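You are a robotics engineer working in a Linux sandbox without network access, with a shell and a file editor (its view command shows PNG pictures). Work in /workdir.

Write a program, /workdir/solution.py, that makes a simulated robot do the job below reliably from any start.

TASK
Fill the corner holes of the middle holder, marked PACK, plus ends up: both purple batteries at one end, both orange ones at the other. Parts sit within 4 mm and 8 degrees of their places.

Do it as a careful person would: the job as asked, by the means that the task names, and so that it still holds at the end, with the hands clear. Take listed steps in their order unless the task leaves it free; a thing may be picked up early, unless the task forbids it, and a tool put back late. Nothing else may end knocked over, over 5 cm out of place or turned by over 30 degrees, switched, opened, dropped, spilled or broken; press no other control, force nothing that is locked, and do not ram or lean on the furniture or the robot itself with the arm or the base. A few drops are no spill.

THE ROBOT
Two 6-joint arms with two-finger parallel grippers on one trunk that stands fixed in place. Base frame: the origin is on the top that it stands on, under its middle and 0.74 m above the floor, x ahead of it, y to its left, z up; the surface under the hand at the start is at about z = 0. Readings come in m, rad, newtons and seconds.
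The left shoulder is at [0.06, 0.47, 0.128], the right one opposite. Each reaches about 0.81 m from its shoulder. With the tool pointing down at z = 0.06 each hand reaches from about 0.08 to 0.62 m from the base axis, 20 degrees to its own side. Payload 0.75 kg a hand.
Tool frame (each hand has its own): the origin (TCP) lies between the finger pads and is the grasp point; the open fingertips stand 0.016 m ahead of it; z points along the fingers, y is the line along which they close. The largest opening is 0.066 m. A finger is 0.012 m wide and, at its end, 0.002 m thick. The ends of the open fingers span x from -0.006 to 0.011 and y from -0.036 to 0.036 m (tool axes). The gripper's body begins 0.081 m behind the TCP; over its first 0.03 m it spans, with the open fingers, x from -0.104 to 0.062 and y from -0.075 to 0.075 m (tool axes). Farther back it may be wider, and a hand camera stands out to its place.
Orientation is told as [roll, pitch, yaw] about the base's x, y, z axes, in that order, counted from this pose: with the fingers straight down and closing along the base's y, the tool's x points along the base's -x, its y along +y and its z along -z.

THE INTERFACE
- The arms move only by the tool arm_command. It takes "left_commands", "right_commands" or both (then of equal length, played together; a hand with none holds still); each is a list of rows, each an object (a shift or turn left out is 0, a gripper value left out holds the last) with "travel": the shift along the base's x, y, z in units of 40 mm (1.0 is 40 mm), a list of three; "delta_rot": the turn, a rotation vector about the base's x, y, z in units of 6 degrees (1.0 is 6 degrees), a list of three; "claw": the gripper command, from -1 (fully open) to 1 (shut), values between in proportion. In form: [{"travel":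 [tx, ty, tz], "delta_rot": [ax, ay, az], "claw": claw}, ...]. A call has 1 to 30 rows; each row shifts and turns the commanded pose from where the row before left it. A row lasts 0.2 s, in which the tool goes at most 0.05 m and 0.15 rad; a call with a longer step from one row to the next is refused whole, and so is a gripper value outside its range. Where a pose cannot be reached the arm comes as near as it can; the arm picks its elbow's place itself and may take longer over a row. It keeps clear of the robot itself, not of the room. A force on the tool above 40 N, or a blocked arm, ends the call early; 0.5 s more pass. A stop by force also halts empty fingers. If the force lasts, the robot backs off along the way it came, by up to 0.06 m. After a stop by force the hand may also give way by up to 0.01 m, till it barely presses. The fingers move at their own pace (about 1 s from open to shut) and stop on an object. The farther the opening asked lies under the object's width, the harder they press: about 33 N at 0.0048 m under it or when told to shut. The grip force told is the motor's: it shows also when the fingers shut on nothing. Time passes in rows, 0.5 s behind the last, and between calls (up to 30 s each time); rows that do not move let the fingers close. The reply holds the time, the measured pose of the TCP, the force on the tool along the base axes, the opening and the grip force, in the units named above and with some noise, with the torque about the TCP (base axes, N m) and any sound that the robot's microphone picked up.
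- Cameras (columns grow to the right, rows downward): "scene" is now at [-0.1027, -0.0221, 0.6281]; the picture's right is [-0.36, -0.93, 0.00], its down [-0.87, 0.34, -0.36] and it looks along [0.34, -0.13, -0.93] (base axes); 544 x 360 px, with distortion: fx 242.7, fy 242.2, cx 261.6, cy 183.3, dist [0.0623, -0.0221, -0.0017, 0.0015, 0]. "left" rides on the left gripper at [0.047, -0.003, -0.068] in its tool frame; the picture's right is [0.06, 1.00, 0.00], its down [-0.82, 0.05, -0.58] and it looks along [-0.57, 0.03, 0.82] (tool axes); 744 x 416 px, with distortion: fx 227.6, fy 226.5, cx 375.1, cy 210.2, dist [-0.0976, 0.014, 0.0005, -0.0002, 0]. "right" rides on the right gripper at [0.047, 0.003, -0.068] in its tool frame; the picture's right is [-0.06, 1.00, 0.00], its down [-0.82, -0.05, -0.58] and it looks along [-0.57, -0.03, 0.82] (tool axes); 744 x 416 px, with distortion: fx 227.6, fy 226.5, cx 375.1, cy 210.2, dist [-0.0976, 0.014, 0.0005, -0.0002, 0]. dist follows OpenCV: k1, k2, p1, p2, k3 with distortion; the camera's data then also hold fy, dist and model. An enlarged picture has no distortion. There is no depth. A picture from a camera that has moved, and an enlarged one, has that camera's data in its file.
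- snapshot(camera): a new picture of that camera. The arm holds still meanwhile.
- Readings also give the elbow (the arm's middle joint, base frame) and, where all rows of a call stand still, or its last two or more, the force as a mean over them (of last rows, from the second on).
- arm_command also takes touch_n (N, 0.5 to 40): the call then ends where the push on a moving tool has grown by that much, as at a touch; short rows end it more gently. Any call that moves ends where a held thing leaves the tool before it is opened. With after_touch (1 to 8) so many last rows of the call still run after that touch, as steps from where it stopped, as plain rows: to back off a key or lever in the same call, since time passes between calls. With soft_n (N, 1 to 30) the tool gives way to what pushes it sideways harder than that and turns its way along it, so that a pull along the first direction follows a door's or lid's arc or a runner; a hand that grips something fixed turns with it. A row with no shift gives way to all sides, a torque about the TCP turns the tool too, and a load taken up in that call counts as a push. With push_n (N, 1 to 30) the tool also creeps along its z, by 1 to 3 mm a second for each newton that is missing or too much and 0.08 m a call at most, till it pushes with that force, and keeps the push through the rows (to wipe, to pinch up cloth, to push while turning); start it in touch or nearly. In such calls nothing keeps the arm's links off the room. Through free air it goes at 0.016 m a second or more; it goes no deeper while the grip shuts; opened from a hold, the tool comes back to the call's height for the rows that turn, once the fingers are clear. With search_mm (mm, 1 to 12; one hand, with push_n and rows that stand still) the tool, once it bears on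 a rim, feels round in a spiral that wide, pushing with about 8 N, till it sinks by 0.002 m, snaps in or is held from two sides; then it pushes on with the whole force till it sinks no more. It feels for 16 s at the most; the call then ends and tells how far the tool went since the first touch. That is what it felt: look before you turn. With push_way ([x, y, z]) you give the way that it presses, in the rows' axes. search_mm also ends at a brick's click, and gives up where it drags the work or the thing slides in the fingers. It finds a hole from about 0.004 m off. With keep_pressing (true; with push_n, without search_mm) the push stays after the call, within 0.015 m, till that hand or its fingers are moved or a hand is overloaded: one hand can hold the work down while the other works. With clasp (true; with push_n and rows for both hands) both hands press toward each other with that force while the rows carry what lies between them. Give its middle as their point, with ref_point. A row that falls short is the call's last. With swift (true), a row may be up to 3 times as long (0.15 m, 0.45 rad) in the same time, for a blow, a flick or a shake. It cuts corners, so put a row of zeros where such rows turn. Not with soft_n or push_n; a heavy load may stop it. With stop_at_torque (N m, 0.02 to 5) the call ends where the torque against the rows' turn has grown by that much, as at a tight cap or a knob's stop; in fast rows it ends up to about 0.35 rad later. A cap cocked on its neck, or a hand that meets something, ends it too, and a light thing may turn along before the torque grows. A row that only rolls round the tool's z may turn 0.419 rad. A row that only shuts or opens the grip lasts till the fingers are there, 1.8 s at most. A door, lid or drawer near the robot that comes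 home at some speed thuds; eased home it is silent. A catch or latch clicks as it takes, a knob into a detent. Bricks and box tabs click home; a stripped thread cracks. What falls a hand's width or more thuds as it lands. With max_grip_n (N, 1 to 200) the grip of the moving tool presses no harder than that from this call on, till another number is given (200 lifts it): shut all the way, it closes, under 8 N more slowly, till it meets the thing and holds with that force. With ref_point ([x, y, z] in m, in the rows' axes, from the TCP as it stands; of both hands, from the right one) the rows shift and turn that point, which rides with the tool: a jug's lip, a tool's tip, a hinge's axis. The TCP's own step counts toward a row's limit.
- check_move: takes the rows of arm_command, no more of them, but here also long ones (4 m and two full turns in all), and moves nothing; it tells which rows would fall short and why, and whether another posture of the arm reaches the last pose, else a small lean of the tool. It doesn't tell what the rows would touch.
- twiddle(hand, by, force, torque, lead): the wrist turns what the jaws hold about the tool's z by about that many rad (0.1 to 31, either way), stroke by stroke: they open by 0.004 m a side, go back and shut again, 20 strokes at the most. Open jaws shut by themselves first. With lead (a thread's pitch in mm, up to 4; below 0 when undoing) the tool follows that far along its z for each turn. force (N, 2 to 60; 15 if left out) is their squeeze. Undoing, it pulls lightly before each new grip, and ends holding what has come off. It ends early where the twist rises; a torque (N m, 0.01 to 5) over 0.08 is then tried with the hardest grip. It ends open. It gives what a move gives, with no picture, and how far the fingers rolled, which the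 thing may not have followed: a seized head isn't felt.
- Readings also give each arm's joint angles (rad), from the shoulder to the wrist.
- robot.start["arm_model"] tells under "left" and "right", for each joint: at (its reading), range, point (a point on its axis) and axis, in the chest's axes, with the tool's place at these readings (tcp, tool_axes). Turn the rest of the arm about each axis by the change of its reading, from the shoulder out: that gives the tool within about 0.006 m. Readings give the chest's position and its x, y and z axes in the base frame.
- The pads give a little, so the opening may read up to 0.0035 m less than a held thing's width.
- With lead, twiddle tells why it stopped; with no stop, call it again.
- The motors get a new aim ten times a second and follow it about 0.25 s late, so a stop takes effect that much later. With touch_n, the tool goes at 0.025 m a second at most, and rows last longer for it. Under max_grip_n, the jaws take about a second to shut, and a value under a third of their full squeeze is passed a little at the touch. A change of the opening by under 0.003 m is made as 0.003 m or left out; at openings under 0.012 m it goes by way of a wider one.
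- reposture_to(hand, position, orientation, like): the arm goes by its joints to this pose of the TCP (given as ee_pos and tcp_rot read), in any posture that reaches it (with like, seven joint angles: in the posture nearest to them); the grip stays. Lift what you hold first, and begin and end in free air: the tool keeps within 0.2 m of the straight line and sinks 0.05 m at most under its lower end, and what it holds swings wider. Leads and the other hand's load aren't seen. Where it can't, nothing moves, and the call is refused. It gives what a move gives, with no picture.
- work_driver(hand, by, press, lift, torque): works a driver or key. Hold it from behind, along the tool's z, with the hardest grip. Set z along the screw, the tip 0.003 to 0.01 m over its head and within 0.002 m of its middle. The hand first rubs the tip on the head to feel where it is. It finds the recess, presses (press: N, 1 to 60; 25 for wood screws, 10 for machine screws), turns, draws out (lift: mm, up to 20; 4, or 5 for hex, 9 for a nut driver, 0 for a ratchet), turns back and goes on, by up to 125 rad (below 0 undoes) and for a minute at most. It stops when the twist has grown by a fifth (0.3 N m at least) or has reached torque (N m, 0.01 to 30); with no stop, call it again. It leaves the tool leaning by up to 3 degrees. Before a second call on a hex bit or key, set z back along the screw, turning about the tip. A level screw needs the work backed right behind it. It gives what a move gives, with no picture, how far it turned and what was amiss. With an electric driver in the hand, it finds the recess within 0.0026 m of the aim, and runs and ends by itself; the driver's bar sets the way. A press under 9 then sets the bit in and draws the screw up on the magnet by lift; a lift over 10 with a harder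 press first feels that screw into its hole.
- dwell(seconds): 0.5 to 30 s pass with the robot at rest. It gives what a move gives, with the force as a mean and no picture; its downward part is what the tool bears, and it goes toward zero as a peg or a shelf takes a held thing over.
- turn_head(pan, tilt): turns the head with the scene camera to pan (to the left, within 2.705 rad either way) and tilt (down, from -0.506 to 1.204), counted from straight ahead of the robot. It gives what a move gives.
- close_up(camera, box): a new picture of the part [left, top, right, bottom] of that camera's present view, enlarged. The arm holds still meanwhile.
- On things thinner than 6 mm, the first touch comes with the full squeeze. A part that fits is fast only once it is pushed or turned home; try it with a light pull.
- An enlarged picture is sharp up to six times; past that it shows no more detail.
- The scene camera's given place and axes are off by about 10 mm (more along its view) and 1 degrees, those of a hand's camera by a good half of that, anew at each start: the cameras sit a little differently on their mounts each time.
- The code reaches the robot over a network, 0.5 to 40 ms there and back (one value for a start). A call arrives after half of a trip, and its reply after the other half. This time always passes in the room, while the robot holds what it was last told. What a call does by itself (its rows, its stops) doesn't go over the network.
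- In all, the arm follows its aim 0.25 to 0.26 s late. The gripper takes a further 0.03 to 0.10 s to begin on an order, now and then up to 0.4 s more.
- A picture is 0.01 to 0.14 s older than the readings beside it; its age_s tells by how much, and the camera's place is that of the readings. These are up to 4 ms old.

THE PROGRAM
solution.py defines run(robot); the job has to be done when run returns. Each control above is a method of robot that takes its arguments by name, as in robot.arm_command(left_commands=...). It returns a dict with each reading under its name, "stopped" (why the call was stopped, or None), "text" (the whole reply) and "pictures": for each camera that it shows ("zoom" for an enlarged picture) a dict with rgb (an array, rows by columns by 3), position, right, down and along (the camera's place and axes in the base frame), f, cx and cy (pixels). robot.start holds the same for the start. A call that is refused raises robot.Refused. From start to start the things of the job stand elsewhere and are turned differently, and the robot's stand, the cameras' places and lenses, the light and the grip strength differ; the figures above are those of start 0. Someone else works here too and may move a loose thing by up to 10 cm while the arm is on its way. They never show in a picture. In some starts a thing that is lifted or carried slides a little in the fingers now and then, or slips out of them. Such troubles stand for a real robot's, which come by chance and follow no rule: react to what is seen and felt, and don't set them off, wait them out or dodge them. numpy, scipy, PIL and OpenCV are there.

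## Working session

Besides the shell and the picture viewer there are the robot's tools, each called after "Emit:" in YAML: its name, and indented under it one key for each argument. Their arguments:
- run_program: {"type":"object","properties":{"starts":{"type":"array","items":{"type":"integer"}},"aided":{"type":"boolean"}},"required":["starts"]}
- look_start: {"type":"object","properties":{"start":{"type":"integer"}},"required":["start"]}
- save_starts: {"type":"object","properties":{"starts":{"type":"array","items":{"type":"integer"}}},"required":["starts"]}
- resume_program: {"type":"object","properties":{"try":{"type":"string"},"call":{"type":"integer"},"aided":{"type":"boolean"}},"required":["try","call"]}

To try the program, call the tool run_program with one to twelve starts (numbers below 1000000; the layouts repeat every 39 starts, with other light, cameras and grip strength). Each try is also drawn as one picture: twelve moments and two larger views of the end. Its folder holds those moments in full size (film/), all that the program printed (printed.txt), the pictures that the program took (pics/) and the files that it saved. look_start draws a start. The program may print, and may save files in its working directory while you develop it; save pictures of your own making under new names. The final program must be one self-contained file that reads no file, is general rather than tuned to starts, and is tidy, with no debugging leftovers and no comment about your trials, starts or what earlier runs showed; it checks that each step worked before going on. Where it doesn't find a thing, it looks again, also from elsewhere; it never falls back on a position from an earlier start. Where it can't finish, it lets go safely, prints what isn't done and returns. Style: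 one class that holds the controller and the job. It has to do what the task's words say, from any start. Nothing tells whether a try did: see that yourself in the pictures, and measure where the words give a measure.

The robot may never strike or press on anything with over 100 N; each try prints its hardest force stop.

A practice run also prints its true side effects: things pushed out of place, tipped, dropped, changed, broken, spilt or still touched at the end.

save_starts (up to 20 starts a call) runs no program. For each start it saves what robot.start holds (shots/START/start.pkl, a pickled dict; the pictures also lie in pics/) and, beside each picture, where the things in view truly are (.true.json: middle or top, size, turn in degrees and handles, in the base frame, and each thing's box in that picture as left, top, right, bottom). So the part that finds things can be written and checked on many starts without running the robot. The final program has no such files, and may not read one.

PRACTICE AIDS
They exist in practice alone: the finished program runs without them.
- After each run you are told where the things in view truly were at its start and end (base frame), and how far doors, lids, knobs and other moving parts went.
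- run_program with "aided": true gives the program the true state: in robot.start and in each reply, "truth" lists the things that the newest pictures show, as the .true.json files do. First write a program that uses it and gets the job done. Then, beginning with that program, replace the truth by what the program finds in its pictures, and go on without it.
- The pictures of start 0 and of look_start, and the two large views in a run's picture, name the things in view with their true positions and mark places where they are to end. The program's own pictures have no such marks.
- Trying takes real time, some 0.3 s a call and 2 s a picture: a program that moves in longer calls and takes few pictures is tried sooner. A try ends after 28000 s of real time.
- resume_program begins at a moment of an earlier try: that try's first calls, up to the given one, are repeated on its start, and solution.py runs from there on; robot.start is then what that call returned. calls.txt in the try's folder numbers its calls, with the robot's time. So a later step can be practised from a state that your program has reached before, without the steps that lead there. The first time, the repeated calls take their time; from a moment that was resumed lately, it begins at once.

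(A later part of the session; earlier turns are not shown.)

```bash
cd /workdir && cat src/20_vision.py
```

```text
# ---------------------------------------------------------------- pictures

def camera_axes(picture):
    return Rotation.from_matrix([picture[key] for key in ("right", "down", "along")]).as_matrix()


def moved(view, rotation=None, shift=0.0, about=None):
    """The same picture, its camera turned about a point and shifted."""
    rotation = np.eye(3) if rotation is None else rotation
    about = view.eye if about is None else about
    return SimpleNamespace(**{**vars(view), "axes": view.axes @ rotation.T,
                              "eye": about + rotation @ (view.eye - about) + shift})


def pixels(view, points):
    q = (np.asarray(points) - view.eye) @ view.axes.T
    return q[..., :2] / np.maximum(q[..., 2:], 1e-3) * view.f + view.centre


def on_level(view, pixel, z):
    """Where the rays through these pixels meet the level z."""
    xy = (np.asarray(pixel, float) - view.centre) / view.f
    ray = np.concatenate([xy, np.ones_like(xy[..., :1])], -1) @ view.axes
    return view.eye + ray * (z - view.eye[2]) / np.minimum(ray[..., 2:], -1e-3)


def metres_per_pixel(view, point):
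    return max((point - view.eye) @ view.axes[2], 0.01) / view.f


def sample(image, pixel):
    return map_coordinates(image, [pixel[..., 1], pixel[..., 0]], order=1, mode="nearest")


def in_picture(view, pixel, margin=0.0):
    size = np.array(view.rgb.shape[1::-1])
    return np.all((pixel >= margin) & (pixel <= size - 1 - margin), axis=-1)


def plan_view(tiles, low, high, cell):
    """Pictures from one place, joined into one that looks straight down on a part of the table."""
    eye, size = tiles[0].eye, np.int32((high - low) / cell)[::-1]
    plan = SimpleNamespace(eye=eye, f=eye[2] / cell, centre=((high - eye[:2]) / cell)[::-1],
                           axes=np.array([[0.0, -1.0, 0.0], [-1.0, 0.0, 0.0], [0.0, 0.0, -1.0]]),
                           rgb=np.zeros((size[1], size[0], 3), np.float32))
    table = on_level(plan, np.stack(np.meshgrid(np.arange(size[0]), np.arange(size[1])), -1), 0.0)
    for tile in tiles:
        where = pixels(tile, table).astype(np.float32)
        shown = in_picture(tile, where, -1.0)
        plan.rgb[shown] = cv2.remap(tile.rgb, where, None, cv2.INTER_LINEAR, borderMode=cv2.BORDER_REPLICATE)[shown]
    return plan


def brightness(view):
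    return (view.rgb[..., 0] + view.rgb[..., 1]) / 2


def colour_field(view, colour):
    """High on a battery of this colour, near zero on table, wood and fingers."""
    channel = 0 if colour == "orange" else 2
    return view.rgb[..., channel] - view.rgb[..., 1] * TABLE_RGB[channel] / TABLE_RGB[1]


def chroma(view):
    """The softened red channel, and the logarithms of red and blue over green."""
    soft = cv2.GaussianBlur(view.rgb, (0, 0), 1.0) + 8.0
    return soft[..., 0], np.log(soft[..., 0] / soft[..., 1]), np.log(soft[..., 2] / soft[..., 1])


def colour_mask(view, colour):
    """The pixels of a battery's colour, without the fringes of red and blue things."""
    level, red, blue = chroma(view)
    if colour == "orange":
        mask = (red > 0.62) | ((red > 0.38) & (red + blue > -0.06) & (level > 85))
        mask &= blue < -0.15
    else:
        mask = (red + blue > 0.14) & (red > 0.19) & (blue > -0.22) & (red < 0.7)
    foreign = np.uint8((blue - red > 0.2) | ((red > 0.85) & (red + blue > 0.6)))
    foreign = cv2.dilate(cv2.morphologyEx(foreign, cv2.MORPH_OPEN, np.ones((5, 5))), np.ones((21, 21)))
    return mask & (level > 35) & (foreign == 0)


def clutter(plan):
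    """The places in a plan view that do not show bare table."""
    level, red, blue = chroma(plan)
    bare = (abs(red - 0.29) < 0.1) & (abs(blue + 0.25) < 0.13) & (level > 50)
    rows, columns = np.nonzero(cv2.morphologyEx(np.uint8(~bare), cv2.MORPH_OPEN, np.ones((7, 7)))[::16, ::16])
    return on_level(plan, 16 * np.c_[columns, rows], 0.0)[:, :2]


def edge_frame(view, segments):
    """Middles and unit normals, in pixels, of short 3-D segments."""
    ends = pixels(view, segments)
    along = ends[:, 1] - ends[:, 0]
    along /= np.maximum(np.linalg.norm(along, axis=1, keepdims=True), 1e-9)
    return ends.mean(1), np.c_[-along[:, 1], along[:, 0]]


def best_shift(view, field, segments, reach):
    """The shift in pixels that lays an outline best on the rising edges of a field."""
    middle, normal = edge_frame(view, segments)
    step = max(reach / 20, 1.0)
    soft = cv2.GaussianBlur(field, (0, 0), step)
    grid = np.arange(-reach, reach + step, step)
    shifts = np.stack(np.meshgrid(grid, grid), -1).reshape(-1, 1, 2)
    rise = sample(soft, middle + shifts + step * normal) - sample(soft, middle + shifts - step * normal)
    return shifts[np.argmax((np.sign(rise) * np.sqrt(abs(rise))).sum(1)), 0]


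def fit_outline(field, model, start, sigma, reaches, contrast, prior=None):
    """Fit the parameters of model(x) -> (view, segments) to the edges of a field.

    The field rises to the right of each segment. Each round looks for edges within one of
    `reaches` (pixels). Returns the parameters and which segments lie on an edge.
    """
    field = cv2.GaussianBlur(field, (0, 0), 1.0)
    x, sigma = np.array(start, float), np.asarray(sigma, float)
    prior = x.copy() if prior is None else np.asarray(prior, float)
    for reach in np.maximum(reaches, 2.5):
        view, segments = model(x)
        middle, normal = edge_frame(view, segments)
        steps = np.arange(-reach - 1.5, reach + 1.6, 0.5)
        profile = sample(field, middle[:, None] + steps[:, None] * normal[:, None])
        rise = profile[:, 6:] - profile[:, :-6]
        steps = steps[3:-3]
        best = np.argmax(rise * np.exp(-0.7 * (steps / reach) ** 2), axis=1)
        rows = np.arange(len(best))
        for _ in range(4):
            best = np.clip(best, 1, len(steps) - 2)
            best = best + np.argmax(rise[rows[:, None], best[:, None] + [-1, 0, 1]], axis=1) - 1
        best = np.clip(best, 1, len(steps) - 2)
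        before, peak, after = (rise[rows, best + k] for k in (-1, 0, 1))
        fine = 0.25 * (before - after) / np.minimum(before - 2 * peak + after, -1e-6)
        target = middle + (steps[best] + np.clip(fine, -0.5, 0.5))[:, None] * normal
        found = (peak > contrast) & in_picture(view, target, 2.0)
        spread = max(reach / 4, 0.5)

        def misses(values):
            return np.sum((edge_frame(*model(values))[0] - target) * normal, axis=1)

        miss = misses(x)
        slopes = np.stack([misses(x + 1e-3 * d) - miss for d in np.diag(sigma)], 1) * 1e3
        change = np.zeros(len(x))
        for _ in range(8):
            weight = found / (1 + ((miss + slopes @ change) / spread) ** 2) ** 2 / spread ** 2 * 0.3
            change = -np.linalg.solve(slopes.T @ (slopes * weight[:, None]) + np.eye(len(x)),
                                      slopes.T @ (weight * miss) + (x - prior) / sigma)
        x = x + change * sigma
    return x, found & (abs(misses(x)) < 2 * spread)


def chain(points, step=None):
    """A line through the points, as segments no longer than step."""
    points = np.asarray(points, float)
    if step:
        parts = [np.linspace(a, b, int(np.ceil(np.linalg.norm(b - a) / step)), endpoint=False)
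                 for a, b in zip(points, points[1:])]
        points = np.vstack(parts + [points[-1:]])
    return np.stack([points[:-1], points[1:]], 1)


# ---------------------------------------------------------------- fingers

def finger_outline(opening):
    """The edges of both fingertips as the hand camera sees them, in the tool frame."""
    near, far = np.array([0.005, opening / 2, TIP_AHEAD]), np.array([-0.005, opening / 2, TIP_AHEAD])
    outer = near + [0.0, 0.0014, 0.0]
    right = np.vstack([chain([outer, outer + 0.016 * np.array([0.21, 0.436, -1.0])], 0.0006)[2:],
                       chain([far, near], 0.0004)[3:-3],
                       chain([far + 0.016 * np.array([-0.348, 0.1, -1.0]), far], 0.0006)[:-2]])
    return np.vstack([right[:, ::-1], right * [1, -1, 1]])


def fit_mount(view, opening):
    """How far the hand camera truly sits from its given place; view is in the tool frame."""
    outline, field = finger_outline(opening), brightness(view)
    fits = []
    for ahead in np.linspace(-0.02, 0.02, 5):
        tried = moved(view, shift=ahead * view.axes[2])
        scale = metres_per_pixel(tried, TIP_AHEAD * UP)
        shift = best_shift(tried, field, outline, 0.02 / scale)
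        fits.append(fit_outline(field, lambda x: (moved(view, turn(x[3] * view.axes[2]), x[:3]), outline),
                                np.r_[np.r_[-shift * scale, ahead] @ view.axes, 0.0], [0.005] * 3 + [0.01],
                                np.array([4, 3, 2, 1, 0.6, 0.4]) * 1e-3 / scale, 6.0))
    x, on_edge = max(fits, key=lambda fit: fit[1].mean())
    return turn(x[3] * view.axes[2]), x[:3], on_edge.mean()


# ---------------------------------------------------------------- holders

def holder_marks():
    """The dark finger joints round a holder's top, as (low corner, high corner)."""
    marks = []
    for axis, spans in enumerate(([(-3, 3), (9, 15), (21, 27), (33, 45)], [(-3, 3), (9, 15), (21.2, 27.5)])):
        for low, high in spans + [(-high, -low) for low, high in spans[1:]]:
            for side in (-1, 1):
                across = sorted([side * TOP_HALF[1 - axis], side * (TOP_HALF[1 - axis] - 0.003)])
                box = np.array([[low * 1e-3, across[0]], [high * 1e-3, across[1]]])
                marks.append(box[:, ::-1] if axis else box)
    return np.array(marks)


def is_wood(xy):
    """Which points of a holder's top show light wood."""
    marks, xy = holder_marks(), xy[..., None, :]
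    return (np.all(abs(xy[..., 0, :]) < TOP_HALF, -1)
            & np.all(np.linalg.norm(xy - HOLES[:, :2], axis=-1) > HOLE_RADIUS, -1)
            & ~np.any(np.all((xy > marks[:, 0]) & (xy < marks[:, 1]), -1), -1))


def holder_outline():
    """The rims of the holes and the edges between finger joints and light wood."""
    angles = np.linspace(0, 2 * np.pi, 41)
    ring = HOLE_RADIUS * np.c_[np.cos(angles), np.sin(angles), 0 * angles]
    parts = [chain(hole + ring) for hole in HOLES]
    for (x0, y0), (x1, y1) in holder_marks():
        corners = [[x, y, TOP] for x, y in ((x0, y0), (x1, y0), (x1, y1), (x0, y1), (x0, y0))]
        for side in chain(corners):
            inset = unit(side[1] - side[0]) * 0.0006
            parts.append(chain([side[0] + inset, side[1] - inset], 0.0013))
    segments = np.vstack(parts)
    outward = unit(np.cross(segments[:, 1] - segments[:, 0], UP))
    return segments[is_wood((segments.mean(1) + 0.0005 * outward)[:, :2])]


HOLDER_OUTLINE = holder_outline()


def seek_holders(view, middle, reach, least=0.5):
    """Holders within reach of a point, best first, by matching their tops in a plan view."""
    cell = 0.0015
    half = np.ceil((np.asarray(reach) + 0.06) / cell * np.ones(2)).astype(int)
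    grid = np.stack(np.meshgrid(np.arange(-half[0], half[0] + 1), np.arange(-half[1], half[1] + 1)), -1)
    places = grid * cell + middle[:2]
    where = pixels(view, np.dstack([places, np.full(places.shape[:2], TOP)])).astype(np.float32)
    blur = max(0.5 * cell / metres_per_pixel(view, np.r_[middle[:2], TOP]), 0.5)
    plan = cv2.remap(cv2.GaussianBlur(np.sqrt(brightness(view)), (0, 0), blur), where, None,
                     cv2.INTER_LINEAR, borderValue=float(np.sqrt(TABLE_RGB[:2].mean())))
    plan = cv2.GaussianBlur(plan, (0, 0), 0.8) - cv2.GaussianBlur(plan, (0, 0), 7.0)
    local = np.stack(np.meshgrid(*[np.arange(-36, 37) * cell] * 2), -1)
    inside = np.all(abs(local) < TOP_HALF, -1).astype(np.float32)
    pattern = cv2.GaussianBlur(is_wood(local).astype(np.float32), (0, 0), 1.0)
    yaws, scores = np.radians(np.arange(0, 180, 6)), []
    for yaw in yaws:
        spin = cv2.getRotationMatrix2D((36, 36), -np.degrees(yaw), 1.0)
        shape, mask = (cv2.warpAffine(image, spin, (73, 73)) for image in (pattern, inside))
        shape = (shape - (shape * mask).sum() / mask.sum()) * mask
        energy = cv2.matchTemplate(plan * plan, mask, cv2.TM_CCORR) + 0.3 * mask.sum()
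        scores.append(cv2.matchTemplate(plan, shape, cv2.TM_CCORR) / np.sqrt(energy * (shape ** 2).sum()))
    score, which = np.max(scores, 0), np.argmax(scores, 0)
    holders = []
    while score.max() > least and len(holders) < 5:
        row, column = np.unravel_index(np.argmax(score), score.shape)
        holders.append(SimpleNamespace(xy=places[row + 36, column + 36], yaw=yaws[which[row, column]],
                                       score=score[row, column]))
        cv2.circle(score, (int(column), int(row)), int(0.07 / cell), 0, -1)
    return holders


def levelled(view, x, about):
    """The view with its lean (x[0], x[1]) and height (x[2]) put right."""
    return moved(view, turn([x[0], x[1], 0.0]), x[2] * UP, about)


def fit_holder(view, guess, doubt, reach):
    """The holder near a guess. As it stands level, it also tells the camera's lean and height."""
    about = np.r_[guess.xy, TOP]

    def model(x):
        return levelled(view, x, about), holder_to_base(SimpleNamespace(xy=x[3:5], yaw=x[5]), HOLDER_OUTLINE)

    scale = metres_per_pixel(view, about)
    reaches = np.geomspace(reach, 0.0005, 7) / scale
    x, on_edge = fit_outline(brightness(view), model, np.r_[0, 0, 0, guess.xy, guess.yaw],
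                             [doubt[0], doubt[0], doubt[1], 0.01, 0.01, 0.1], reaches, 10.0)
    return SimpleNamespace(xy=x[3:5], yaw=x[5], score=on_edge.mean(), view=levelled(view, x, about))


# ---------------------------------------------------------------- batteries

def new_battery(colour, foot, axis, hidden=0.0, **more):
    """A battery: the middle of its minus end, the way to its plus end, and its length within a hole."""
    return SimpleNamespace(colour=colour, foot=foot, axis=axis, hidden=hidden, **more)


def middle_of(battery):
    return battery.foot + LENGTH / 2 * battery.axis


def ends_of(battery):
    return np.array([battery.foot, battery.foot + LENGTH * battery.axis])


def is_upright(battery):
    return battery.axis[2] > 0.7


def nearest(batteries, battery, within):
    """Of these batteries, the one of the same colour that is nearest to the given one, or None."""
    def apart(other):
        return np.linalg.norm((middle_of(other) - middle_of(battery))[:2])

    return min((other for other in batteries if other.colour == battery.colour and apart(other) < within),
               key=apart, default=None)


def circle(middle, axis, radius, angles, first):
    return middle + radius * (np.outer(np.cos(angles), first) + np.outer(np.sin(angles), np.cross(axis, first)))


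def ring(middle, axis, radius):
    return circle(middle, axis, radius, np.linspace(0, 2 * np.pi, 49), unit(np.cross(axis, [0.5, 0.6, 0.62])))


def battery_outline(eye, foot, axis, hidden=0.0):
    """The silhouette of a battery whose first `hidden` metres are inside a hole."""
    ends = [foot + max(BODY[0], hidden) * axis, foot + BODY[1] * axis]
    aside = (eye - foot) - ((eye - foot) @ axis) * axis + 1e-9
    graze = np.arccos(min(RADIUS / np.linalg.norm(aside), 0.98))
    near, far = np.linspace(graze, -graze, 25), np.linspace(graze, 2 * np.pi - graze, 25)
    low = circle(ends[0], axis, RADIUS, far if (ends[0] - eye) @ axis > 0 else near, unit(aside))
    high = circle(ends[1], axis, RADIUS, far if (eye - ends[1]) @ axis > 0 else near, unit(aside))[::-1]
    return np.vstack([chain(low), chain(np.linspace(low[-1], high[0], 33)),
                      chain(high), chain(np.linspace(high[-1], low[0], 33))])


def cap_outline(foot, axis):
    """The rim of the bare metal round the plus nub."""
    return chain(ring(foot + SHOULDER * axis, axis, CAP_RADIUS["plus"]))


def end_face(view, battery, end):
    """Middle of an end of the battery, and how squarely it faces the camera."""
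    middle = battery.foot + (SHOULDER if end == "plus" else 0.0) * battery.axis
    return middle, unit(view.eye - middle) @ battery.axis * (1 if end == "plus" else -1)


def silhouette(view, battery, corner, size):
    """A square part of the picture positive on the battery's coloured wrap, negative on its metal."""
    drawn = np.zeros((size, size), np.float32)

    def fill(points, value):
        cv2.fillPoly(drawn, [np.int32((pixels(view, points) - corner) * 16)], value, shift=4)

    fill(battery_outline(view.eye, battery.foot, battery.axis, battery.hidden)[:, 0], 1.0)
    for end, radius in CAP_RADIUS.items():
        middle, facing = end_face(view, battery, end)
        if facing > 0:
            fill(ring(middle, battery.axis, radius), 0.0)
            fill(ring(middle, battery.axis, 0.55 * radius), -3.0)
    return drawn


def shows_plus(battery):
    """Whether a fitted battery's plus end is where it is taken to be: only there colour rings the cap."""
    points = ring(end_face(battery.view, battery, "plus")[0], battery.axis, 0.0053)
    coloured = np.float32(colour_mask(battery.view, battery.colour))
    return sample(coloured, pixels(battery.view, points)).mean() > 0.55


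def resting_poses(view, pixel, colour):
    """The ways in which a battery whose middle shows at this pixel may rest."""
    middle = on_level(view, pixel, (TOP + FLOOR + LENGTH) / 2)
    yield new_battery(colour, np.r_[middle[:2], FLOOR], UP, TOP - FLOOR)
    for level in (0.0, TOP):
        for axis in [UP] + [heading(angle) for angle in np.radians(np.arange(0, 180, 10))]:
            middle = on_level(view, pixel, level + (LENGTH / 2 if axis is UP else RADIUS))
            yield new_battery(colour, middle - LENGTH / 2 * axis, axis)


def is_borne(battery, holders):
    """Whether the table or the holders would bear the battery where it is."""
    places = [base_to_holder(holder, middle_of(battery))[:2] for holder in holders]
    if battery.hidden:
        return any(np.linalg.norm(place - HOLES[:, :2], axis=1).min() < 0.007 for place in places)
    return any(np.all(abs(place) < TOP_HALF) for place in places) == (battery.foot[2] > TOP / 2)


def explain_patch(view, mask, pixel, colour, holders):
    """The resting battery that best explains the mask round a pixel, and the pixels that it covers."""
    half = int(np.clip(0.05 / metres_per_pixel(view, on_level(view, pixel, 0.04)), 8, 200))
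    corner, slide = np.int32(pixel) - half, half // 2
    evidence = cv2.warpAffine(2 * mask - 0.7, np.c_[np.eye(2), slide - corner], (2 * (half + slide),) * 2)
    tried = []
    for battery in resting_poses(view, pixel, colour):
        shape = silhouette(view, battery, corner, 2 * half)
        _, gain, _, at = cv2.minMaxLoc(cv2.matchTemplate(evidence, shape, cv2.TM_CCORR))
        shift, middle = np.array(at) - slide, middle_of(battery)
        battery.foot = battery.foot + on_level(view, pixels(view, middle) + shift, middle[2]) - middle
        battery.score = gain / (1.3 * (shape > 0).sum() + 2.1 * (shape < 0).sum() + 1)
        merit = gain * max(battery.score, 0.0) ** 0.7 * (1.0 if is_borne(battery, holders) else 0.8)
        tried.append((merit, battery, shape, corner + shift))
    _, battery, shape, corner = max(tried, key=lambda entry: entry[0])
    covered = cv2.dilate(np.float32(shape != 0), np.ones((half // 12 * 2 + 1,) * 2))
    return battery, cv2.warpAffine(covered, np.c_[np.eye(2), corner], mask.shape[::-1]) > 0


def find_batteries(view, holders):
    """The resting batteries that the coloured patches of a picture show."""
    found = []
    for colour in COLOURS:
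        mask = cv2.morphologyEx(np.uint8(colour_mask(view, colour)), cv2.MORPH_CLOSE, np.ones((3, 3)))
        mask = np.float32(cv2.morphologyEx(mask, cv2.MORPH_OPEN, np.ones((3, 3))))
        for _ in range(6):
            count, labels, stats, centres = cv2.connectedComponentsWithStats(np.uint8(mask))
            if count < 2:
                break
            patch = 1 + np.argmax(stats[1:, cv2.CC_STAT_AREA])
            battery, covered = explain_patch(view, mask, centres[patch], colour, holders)
            if battery.score > 0.33 and stats[patch, cv2.CC_STAT_AREA] < 2.5 * covered.sum():
                found.append(battery)
                mask[covered] = 0
            else:
                mask[labels == patch] = 0
    return found


def fit_battery(view, guess, doubt, reach):
    """The resting battery near a guess, with the camera's lean and height that it tells."""
    about = guess.foot + LENGTH / 2 * guess.axis
    capped = end_face(view, guess, "plus")[1] > 0.55

    def place(x):
        axis = turn(x[5] * UP) @ guess.axis
        return about + [x[3], x[4], 0.0] - LENGTH / 2 * axis, axis

    def model(x):
        seen_from = levelled(view, x, about)
        outline = battery_outline(seen_from.eye, *place(x), guess.hidden)
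        return seen_from, np.vstack([outline, cap_outline(*place(x))]) if capped else outline

    reaches = np.geomspace(reach, 0.0005, 7) / metres_per_pixel(view, about)
    x, on_edge = fit_outline(colour_field(view, guess.colour), model, np.zeros(6),
                             [doubt[0], doubt[0], doubt[1], 0.01, 0.01, 0.2], reaches, 6.0)
    return new_battery(guess.colour, *place(x), guess.hidden, score=on_edge.mean(), view=levelled(view, x, about))


def fit_held(view, guess, reach, hidden=0.0, doubt=1.0):
    """The battery in the fingers; view and guess are in the tool frame."""
    sideways = unit(np.cross([0.0, 1.0, 0.0], guess.axis))
    capped = end_face(view, guess, "plus")[1] > 0.55

    def place(x):
        axis = turn(x[3] * np.array([0.0, 1.0, 0.0]) + x[4] * sideways) @ guess.axis
        return guess.foot + LENGTH / 2 * (guess.axis - axis) + x[:3], axis

    def outline(x):
        segments = battery_outline(view.eye, *place(x), hidden)
        return np.vstack([segments, cap_outline(*place(x))]) if capped else segments

    points = outline(np.zeros(5))[:, 0]
    shaded = (abs(points[:, 1]) > 0.0052) & (points[:, 2] < TIP_AHEAD + 0.001) & (abs(points[:, 0]) < 0.013)
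    reaches = np.geomspace(reach, 0.0003, 8) / metres_per_pixel(view, guess.foot)
    x, on_edge = fit_outline(colour_field(view, guess.colour), lambda x: (view, outline(x)[~shaded]), np.zeros(5),
                             doubt * np.array([0.004, 0.001, 0.004, 0.15, 0.02]), reaches, 6.0)
    return new_battery(guess.colour, *place(x), hidden, score=on_edge.mean(), view=view)


def slipped(held):
    """Ways in which a battery may have slid or swung between the pads, in the tool frame."""
    pads = np.array([0.0, 0.0, TIP_AHEAD / 2])
    for swung in np.radians([0, -8, 8, -16, 16, -26, 26]):
        spin = turn([0.0, swung, 0.0])
        for slid in (0.0, 0.005, 0.010, -0.005):
            yield new_battery(held.colour, pads + spin @ (held.foot - slid * held.axis - pads), spin @ held.axis)
```

```bash
cd /workdir && cat src/25_arm.py src/30_control.py
```

```text
# ---------------------------------------------------------------- arm kinematics

def arm_chain(model, chest):
    """The six turning joints of an arm, in the base frame."""
    used = [k for k, axis in enumerate(model["axis"]) if any(axis)]
    take = lambda key: np.array(model[key], float)[used]
    return SimpleNamespace(used=used, at=take("at"), range=take("range"), points=take("point") + chest,
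                           axes=unit(take("axis")), tcp=np.array(model["tcp"]) + chest,
                           tool=Rotation.from_matrix(np.transpose(model["tool_axes"])).as_matrix())


def forward(arm, joints):
    """Place and axes of the tool, and its Jacobian."""
    rotation, shift, axes, points = np.eye(3), np.zeros(3), [], []
    for axis, point, angle in zip(arm.axes, arm.points, joints - arm.at):
        axes.append(rotation @ axis)
        points.append(rotation @ point + shift)
        step = turn(axis * angle)
        shift, rotation = shift + rotation @ (point - step @ point), rotation @ step
    place = rotation @ arm.tcp + shift
    return place, rotation @ arm.tool, np.c_[np.cross(axes, place - np.array(points)), axes].T


def inverse(arm, place, axes, joints):
    """The joint angles near `joints` that give this pose, or None if there are none."""
    for _ in range(60):
        now, now_axes, jacobian = forward(arm, joints)
        error = np.r_[place - now, rotvec_of(axes @ now_axes.T)]
        if abs(error).max() < 1e-6:
            return joints
        step = np.linalg.solve(jacobian.T @ jacobian + 1e-7 * np.eye(6), jacobian.T @ error)
        joints = joints + step * min(1.0, 0.3 / abs(step).max())
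    return None


def tool_axes(yaw, tilt=0.0):
    """Fingers down, the camera looking along yaw; tilt swings the fingertips that way."""
    return turn(yaw * UP) @ turn([0.0, -tilt, 0.0]) @ FINGERS_DOWN


def between(start, end, step, angle_step):
    """Poses along the straight way from one pose to another, the last included."""
    shift, spin = end[0] - start[0], rotvec_of(end[1] @ start[1].T)
    count = max(1, int(np.ceil(max(np.linalg.norm(shift) / step, np.linalg.norm(spin) / angle_step))))
    return [(start[0] + shift * k / count, turn(spin * k / count) @ start[1]) for k in range(1, count + 1)]


def through(stops):
    """Poses at a travelling pace along straight ways from stop to stop."""
    return [pose for start, end in zip(stops, stops[1:]) for pose in between(start, end, 0.03, 0.12)]


def rows_through(poses):
    """The command rows that lead from the first of these poses through the others."""
    return [{"travel": ((end[0] - start[0]) / 0.04).tolist(),
             "delta_rot": (np.degrees(rotvec_of(end[1] @ start[1].T)) / 6).tolist()}
            for start, end in zip(poses, poses[1:])]


# ---------------------------------------------------------------- room to move

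def new_grip(opening, yaw=0.0, tilt=0.0, along=0.0, width=2 * RADIUS):
    """A way to take a battery: how the open hand stands, where along it, and how wide it is there."""
    return SimpleNamespace(opening=opening, yaw=yaw, tilt=tilt, along=along, width=width)


def finger_points(opening):
    """Points on the tapering fingers, in the tool frame."""
    return np.array([[x, side * (opening / 2 + y), TIP_AHEAD - back]
                     for back in np.arange(0.0, 0.07, 0.006) for side in (-1, 1)
                     for x in np.linspace(-0.005 - 0.348 * back, 0.005 + 0.21 * back, 3)
                     for y in np.linspace(0.0, 0.002 + 0.436 * back, 3)])


def body_points():
    """Points on the gripper's body and its camera, in the tool frame."""
    half = np.array([[0.062, 0.025], [0.03, 0.075], [-0.03, 0.075], [-0.104, 0.03]])
    rim = chain(np.vstack([half, half[::-1] * [1, -1], half[:1]]), 0.02)[:, 0]
    return np.array([[x, y, z] for z in (-0.081, -0.115, -0.15) for x, y in np.vstack([rim, rim / 2])]
                    + [[0.047, 0.0, -0.063]])


BODY_POINTS = body_points()


def gap_to_rod(points, start, end, radius):
    along = np.clip((points - start) @ (end - start) / np.sum((end - start) ** 2), 0, 1)
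    return np.linalg.norm(points - start - along[:, None] * (end - start), axis=1).min() - radius


def gap_to_posts(points, places, radius, top):
    aside = np.linalg.norm(points[:, None, :2] - np.reshape(places, (-1, 2)), axis=2).min(1, initial=1.0)
    return np.hypot(np.maximum(aside - radius, 0), np.maximum(points[:, 2] - top, 0)).min()


def gap_to_holder(points, holder):
    local = base_to_holder(holder, points)
    return np.linalg.norm(np.maximum(np.c_[abs(local[:, :2]) - TOP_HALF, local[:, 2] - TOP], 0), axis=1).min()


def gap_to_trunk(points):
    """The distance to the mast, its foot and the two shoulders."""
    shoulders = [[0.06, 0.47], [0.06, -0.47]]
    return min(gap_to_rod(points, np.array([0.008, 0.0, 0.0]), np.array([-0.11, 0.0, 0.4]), 0.032),
               gap_to_posts(points, [0.0, 0.0], 0.053, 0.025),
               gap_to_posts(points, shoulders, 0.1, 0.022),
               gap_to_posts(points, shoulders, 0.055, 0.15))


# ---------------------------------------------------------------- the robot

class BatteryPacker:
    """Controls the two arms and does the job. A step that did not work raises RuntimeError."""

    ROUNDS = 18
    OPEN = 0.066
    STRADDLE = 0.032
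    LOOSE = 0.025
    GRIP_HEIGHT = 0.048
    HOVER = 0.14
    SLANT = np.radians(45)
    LEAN = np.radians(15)
    PLAY = np.array([0.002, 0.011, 0.004, 0.003, 0.003, 0.002])

    def __init__(self, robot):
        self.robot = robot
        self.reading = robot.start
        self.lenses = robot.start["pictures"]
        self.gains = {name: np.ones(3, np.float32) for name in self.lenses}
        self.hands = [self.new_hand(name) for name in ("left", "right")]
        self.holders, self.batteries, self.clutter = [], [], np.zeros((0, 2))
        self.pack = None
        self.wanted = {}
        self.filled = set()
        self.troubles = []

    # ------------------------------------------------------------ readings

    def new_hand(self, name):
        arm = arm_chain(self.reading["arm_model"][name], np.array(self.reading["chest position"]))
        picture = self.lenses[name]
        mount = (arm.tool.T @ (picture["position"] - arm.tcp), camera_axes(picture) @ arm.tool)
        return SimpleNamespace(name=name, side=1 if name == "left" else -1, arm=arm, shoulder=arm.points[0][:2],
                               joints=arm.at, aim=arm.at, slack=np.zeros(6), read=(arm.tcp, arm.tool),
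                               given_mount=mount, mount=mount, calibrated=False,
                               lean=np.eye(3), offset=np.zeros(3), held=None)

    @staticmethod
    def note_pose(hand, place, axes):
        hand.read = (place, axes)
        joints = inverse(hand.arm, place, axes, hand.joints)
        hand.joints = hand.joints if joints is None else joints

    def note(self, reply):
        self.reading = reply
        for hand in self.hands:
            hand.joints = np.array(reply[hand.name + "_joint angles"])[hand.arm.used]
            axes = Rotation.from_euler("xyz", reply[hand.name + "_tcp_rot"]).as_matrix() @ FINGERS_DOWN
            self.note_pose(hand, np.array(reply[hand.name + "_ee_pos"]), axes)

    @staticmethod
    def pose(hand):
        """Where the tool is believed to be: its reading, put right by what its camera saw."""
        return hand.read[0] + hand.offset, hand.lean @ hand.read[1]

    def opening(self, hand):
        return self.reading[hand.name + "_gripper_width"]

    def carried(self, hand):
        """The held battery in the base frame."""
        place, axes = self.pose(hand)
        return new_battery(hand.held.colour, place + axes @ hand.held.foot, axes @ hand.held.axis)

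    # ------------------------------------------------------------ moving

    @staticmethod
    def joints_for(hand, pose, near):
        joints = inverse(hand.arm, pose[0] - hand.offset, hand.lean.T @ pose[1], near)
        if joints is None or abs(joints - near).max() > 0.7:
            return None
        return joints if np.all((joints > hand.arm.range[:, 0]) & (joints < hand.arm.range[:, 1])) else None

    def send(self, hand, aims):
        """Command these joint angles one after the other."""
        poses = [forward(hand.arm, hand.aim)[:2]]
        for aim in aims:
            poses += between(poses[-1], forward(hand.arm, aim)[:2], 0.048, 0.145)
        rows, hand.aim = rows_through(poses), aims[-1]
        for first in range(0, len(rows), 30):
            self.note(self.robot.arm_command(**{hand.name + "_commands": rows[first:first + 30]}))
            if self.reading["stopped"]:
                hand.aim, hand.slack = hand.joints, np.zeros(6)
                raise RuntimeError(f"the {hand.name} arm was stopped: {self.reading['stopped']}")
        if hand.held and self.opening(hand) < RADIUS:
            raise RuntimeError(f"the {hand.held.colour} battery slipped out of the fingers")

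    def follow(self, hand, poses):
        """Go through these poses, leading each joint by the play that its friction causes."""
        expected, goal, slack = hand.joints, hand.joints, hand.slack
        sag, aims = hand.aim - hand.slack - hand.joints, []
        for pose in poses:
            goal = self.joints_for(hand, pose, goal)
            if goal is None:
                raise RuntimeError(f"the {hand.name} hand cannot reach {pose[0].round(3)}")
            turning = abs(goal - expected) > 0.0012
            slack = np.where(turning, np.sign(goal - expected) * self.PLAY, slack)
            expected = np.where(turning, goal, expected)
            aims.append(expected + sag + slack)
        hand.slack = slack
        self.send(hand, aims)

    def move(self, hand, place, axes=None, step=0.02):
        now = self.pose(hand)
        self.follow(hand, between(now, (np.asarray(place), now[1] if axes is None else axes), step, 0.08))

    def rise(self, hand, height, step=0.01):
        self.move(hand, self.pose(hand)[0] + height * UP, step=step)

    def steer(self, hand, shift, spin=(0.0, 0.0, 0.0), step=0.002):
        """Shift the held battery's foot, and turn the battery about it."""
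        axes = turn(spin) @ self.pose(hand)[1]
        self.move(hand, self.carried(hand).foot + shift - axes @ hand.held.foot, axes, step)

    def lower_to_touch(self, hand, most):
        """Sink in small steps until the hand comes no lower, then take the push off."""
        free_lead, stalled = hand.aim - hand.joints, 0
        for _ in range(int(most / 0.002)):
            height = hand.read[0][2]
            self.rise(hand, -0.003)
            stalled = stalled + 1 if height - hand.read[0][2] < 0.0012 else 0
            if stalled == 3:
                return self.send(hand, [hand.joints + free_lead])
        raise RuntimeError("found nothing to set the battery on")

    def set_grip(self, hand, opening):
        claw = float(np.clip(1 - 2 * opening / self.OPEN, -1, 1))
        for _ in range(3):
            self.note(self.robot.arm_command(**{hand.name + "_commands": [{"claw": claw}]}))
            if abs(self.opening(hand) - opening) < 0.004 or self.reading[hand.name + "_grip_force"] > 8:
                return

    # ------------------------------------------------------------ finding ways

    def room(self, pose, opening):
        """How far a hand at this pose stays from the trunk and from everything on the table."""
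        body = pose[0] + BODY_POINTS @ pose[1].T
        points = np.vstack([body, pose[0] + finger_points(opening) @ pose[1].T])
        return min([gap_to_trunk(points), gap_to_posts(body, self.clutter, 0.015, 0.08), body[:, 2].min() - 0.005]
                   + [gap_to_holder(points, holder) for holder in self.holders]
                   + [gap_to_rod(points, *ends_of(battery), RADIUS) for battery in self.batteries])

    def is_passable(self, hand, stops):
        """Whether the arm can go straight from stop to stop, clear of its limits and of the trunk."""
        stops = [self.pose(hand)] + stops
        poses, joints = through(stops), hand.joints
        for pose in poses:
            joints = self.joints_for(hand, pose, joints)
            if joints is None:
                return False
        if np.any((joints < hand.arm.range[:, 0] + 0.15) | (joints > hand.arm.range[:, 1] - 0.15)):
            return False
        gaps = [gap_to_trunk(place + BODY_POINTS @ axes.T) for place, axes in stops[:1] + poses]
        if min(gaps) < min(0.02, gaps[0], gaps[-1]) - 0.002:
            return False
        return "short" not in self.robot.check_move(**{hand.name + "_commands": rows_through(stops)})["text"]

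    def travel(self, hand, pose, then=()):
        """Go to a pose over the tops of all things, if a way leads there and on through `then`."""
        here = self.pose(hand)
        points = np.vstack([BODY_POINTS, [TIP_AHEAD * UP], *([ends_of(hand.held)] if hand.held else [])])
        tops = [ends_of(battery)[:, 2].max() for battery in self.batteries] + [FLOOR + LENGTH]
        hanging = max(-(points @ axes[2]).min() for axes in (here[1], pose[1], FINGERS_DOWN))
        safe = max(tops) + 0.025 + hanging
        start, end = (np.r_[place[:2], max(place[2], safe)] for place in (here[0], pose[0]))
        out, back = (np.r_[max(place[0], 0.2), place[1:]] for place in (start, end))
        middle = (out + back) / 2
        untwisted = middle, tool_axes(bearing(middle[:2] - hand.shoulder))
        for detour in ([], [untwisted], [(out, here[1]), untwisted, (back, pose[1])]):
            stops = [(start, here[1]), *detour, (end, pose[1]), pose]
            if self.is_passable(hand, stops + list(then)):
                self.follow(hand, through([here] + stops))
                return True
        return False

    def hover(self, hand, place, yaw):
        """Bring the tool to a place, pointing down and turned as near to this yaw as can be."""
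        return any(self.travel(hand, (np.asarray(place), tool_axes(yaw + off)))
                   for off in np.radians([0, 30, -30, 60, -60, 90, -90, 135, -135]))

    def park(self, hand):
        place = np.array([0.33, 0.45 * hand.side, 0.22])
        if np.linalg.norm(self.pose(hand)[0] - place) > 0.04 and not self.hover(hand, place, 0.0):
            self.move(hand, np.r_[self.pose(hand)[0][:2], place[2]])
            self.move(hand, place, tool_axes(0.0))

    # ------------------------------------------------------------ looking

    def box_round(self, camera, rays):
        """The part of a camera's picture that holds these directions (camera axes)."""
        lens = self.lenses[camera]
        xy = np.clip(rays[:, :2] / np.maximum(rays[:, 2:], 0.02), -2.0, 2.0)
        square = np.minimum((xy ** 2).sum(1, keepdims=True), 4.0)
        k1, k2 = lens.get("dist", (0.0, 0.0))[:2]
        where = xy * (1 + k1 * square + k2 * square ** 2) * lens["f"] + [lens["cx"], lens["cy"]]
        size = np.array(lens["rgb"].shape[1::-1])
        half = size * np.clip((np.ptp(where, axis=0) / size).max(), 1 / 6, 1) / 2
        middle = np.clip((where.min(0) + where.max(0)) / 2, half, size - half)
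        return np.rint(np.r_[middle - half, middle + half]).astype(int).tolist()

    def picture(self, camera, box):
        shot = self.robot.close_up(camera=camera, box=box)["pictures"]["zoom"]
        return SimpleNamespace(rgb=shot["rgb"].astype(np.float32) * self.gains[camera], f=shot["f"],
                               centre=np.array([shot["cx"], shot["cy"]]), eye=np.array(shot["position"]),
                               axes=camera_axes(shot))

    def look(self, hand, points, margin):
        """A close picture of these points (base frame) and a margin round them."""
        place, axes = self.pose(hand)
        rays = ((np.atleast_2d(points) - place) @ axes - hand.mount[0]) @ hand.mount[1].T
        corners = margin * np.array([[1, 1, 0], [-1, -1, 0]])
        view = self.picture(hand.name, self.box_round(hand.name, (rays[:, None] + corners).reshape(-1, 3)))
        axes = view.axes.T @ hand.given_mount[1]
        self.note_pose(hand, view.eye - axes @ hand.given_mount[0], axes)
        return self.placed(hand, view)

    def placed(self, hand, view):
        """A hand camera's view from where the tool is now believed to be."""
        place, axes = self.pose(hand)
        return SimpleNamespace(**{**vars(view), "eye": place + axes @ hand.mount[0], "axes": hand.mount[1] @ axes.T})

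    @staticmethod
    def from_tool(hand, view):
        """A hand camera's view, told in the tool frame."""
        return SimpleNamespace(**{**vars(view), "eye": hand.mount[0], "axes": hand.mount[1]})

    def adopt(self, hand, found):
        """Take over the lean and height that a fit has told; the thing keeps its place by the tool."""
        axes = found.view.axes.T @ hand.mount[1]
        place = found.view.eye - axes @ hand.mount[0]
        shift = np.r_[(self.pose(hand)[0] - place)[:2], 0.0]
        lean, offset = axes @ hand.read[1].T, place + shift - hand.read[0]
        if np.linalg.norm(rotvec_of(lean)) > 0.22 or abs(offset[2]) > 0.026:
            raise RuntimeError(f"the {hand.name} camera's view does not agree with the arm's readings")
        hand.lean, hand.offset = lean, offset
        found.view = moved(found.view, shift=shift)
        if hasattr(found, "xy"):
            found.xy = found.xy + shift[:2]
        else:
            found.foot = found.foot + shift
        return found

    def balance(self, camera, view):
        """Set a camera's colour gains from a view that shows mostly table."""
        red, _, blue = pixel_rows = view.rgb.reshape(-1, 3)[::7].T
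        change = np.float32(TABLE_RGB / np.median(pixel_rows[:, (red > 1.2 * blue) & (red > 0.5 * np.median(red))], axis=1))
        self.gains[camera] = self.gains[camera] * change
        view.rgb *= change

    def calibrate(self, hand):
        """Find the hand camera's true place from the open fingertips, with the table behind them."""
        self.set_grip(hand, self.OPEN)
        for x, y in ((0.27, 0.12), (0.22, 0.22), (0.33, 0.03), (0.2, 0.08)):
            if self.hover(hand, [x, y * hand.side, 0.16], 0.0):
                place, axes = self.pose(hand)
                tips = finger_outline(self.opening(hand))[:, 0]
                view = self.from_tool(hand, self.look(hand, place + tips @ axes.T, 0.02))
                self.balance(hand.name, view)
                spin, shift, share = fit_mount(view, self.opening(hand))
                if share > 0.88:
                    hand.mount, hand.calibrated = (view.eye + shift, view.axes @ spin.T), True
                    return
        raise RuntimeError(f"the {hand.name} camera does not show the fingertips clearly")
```

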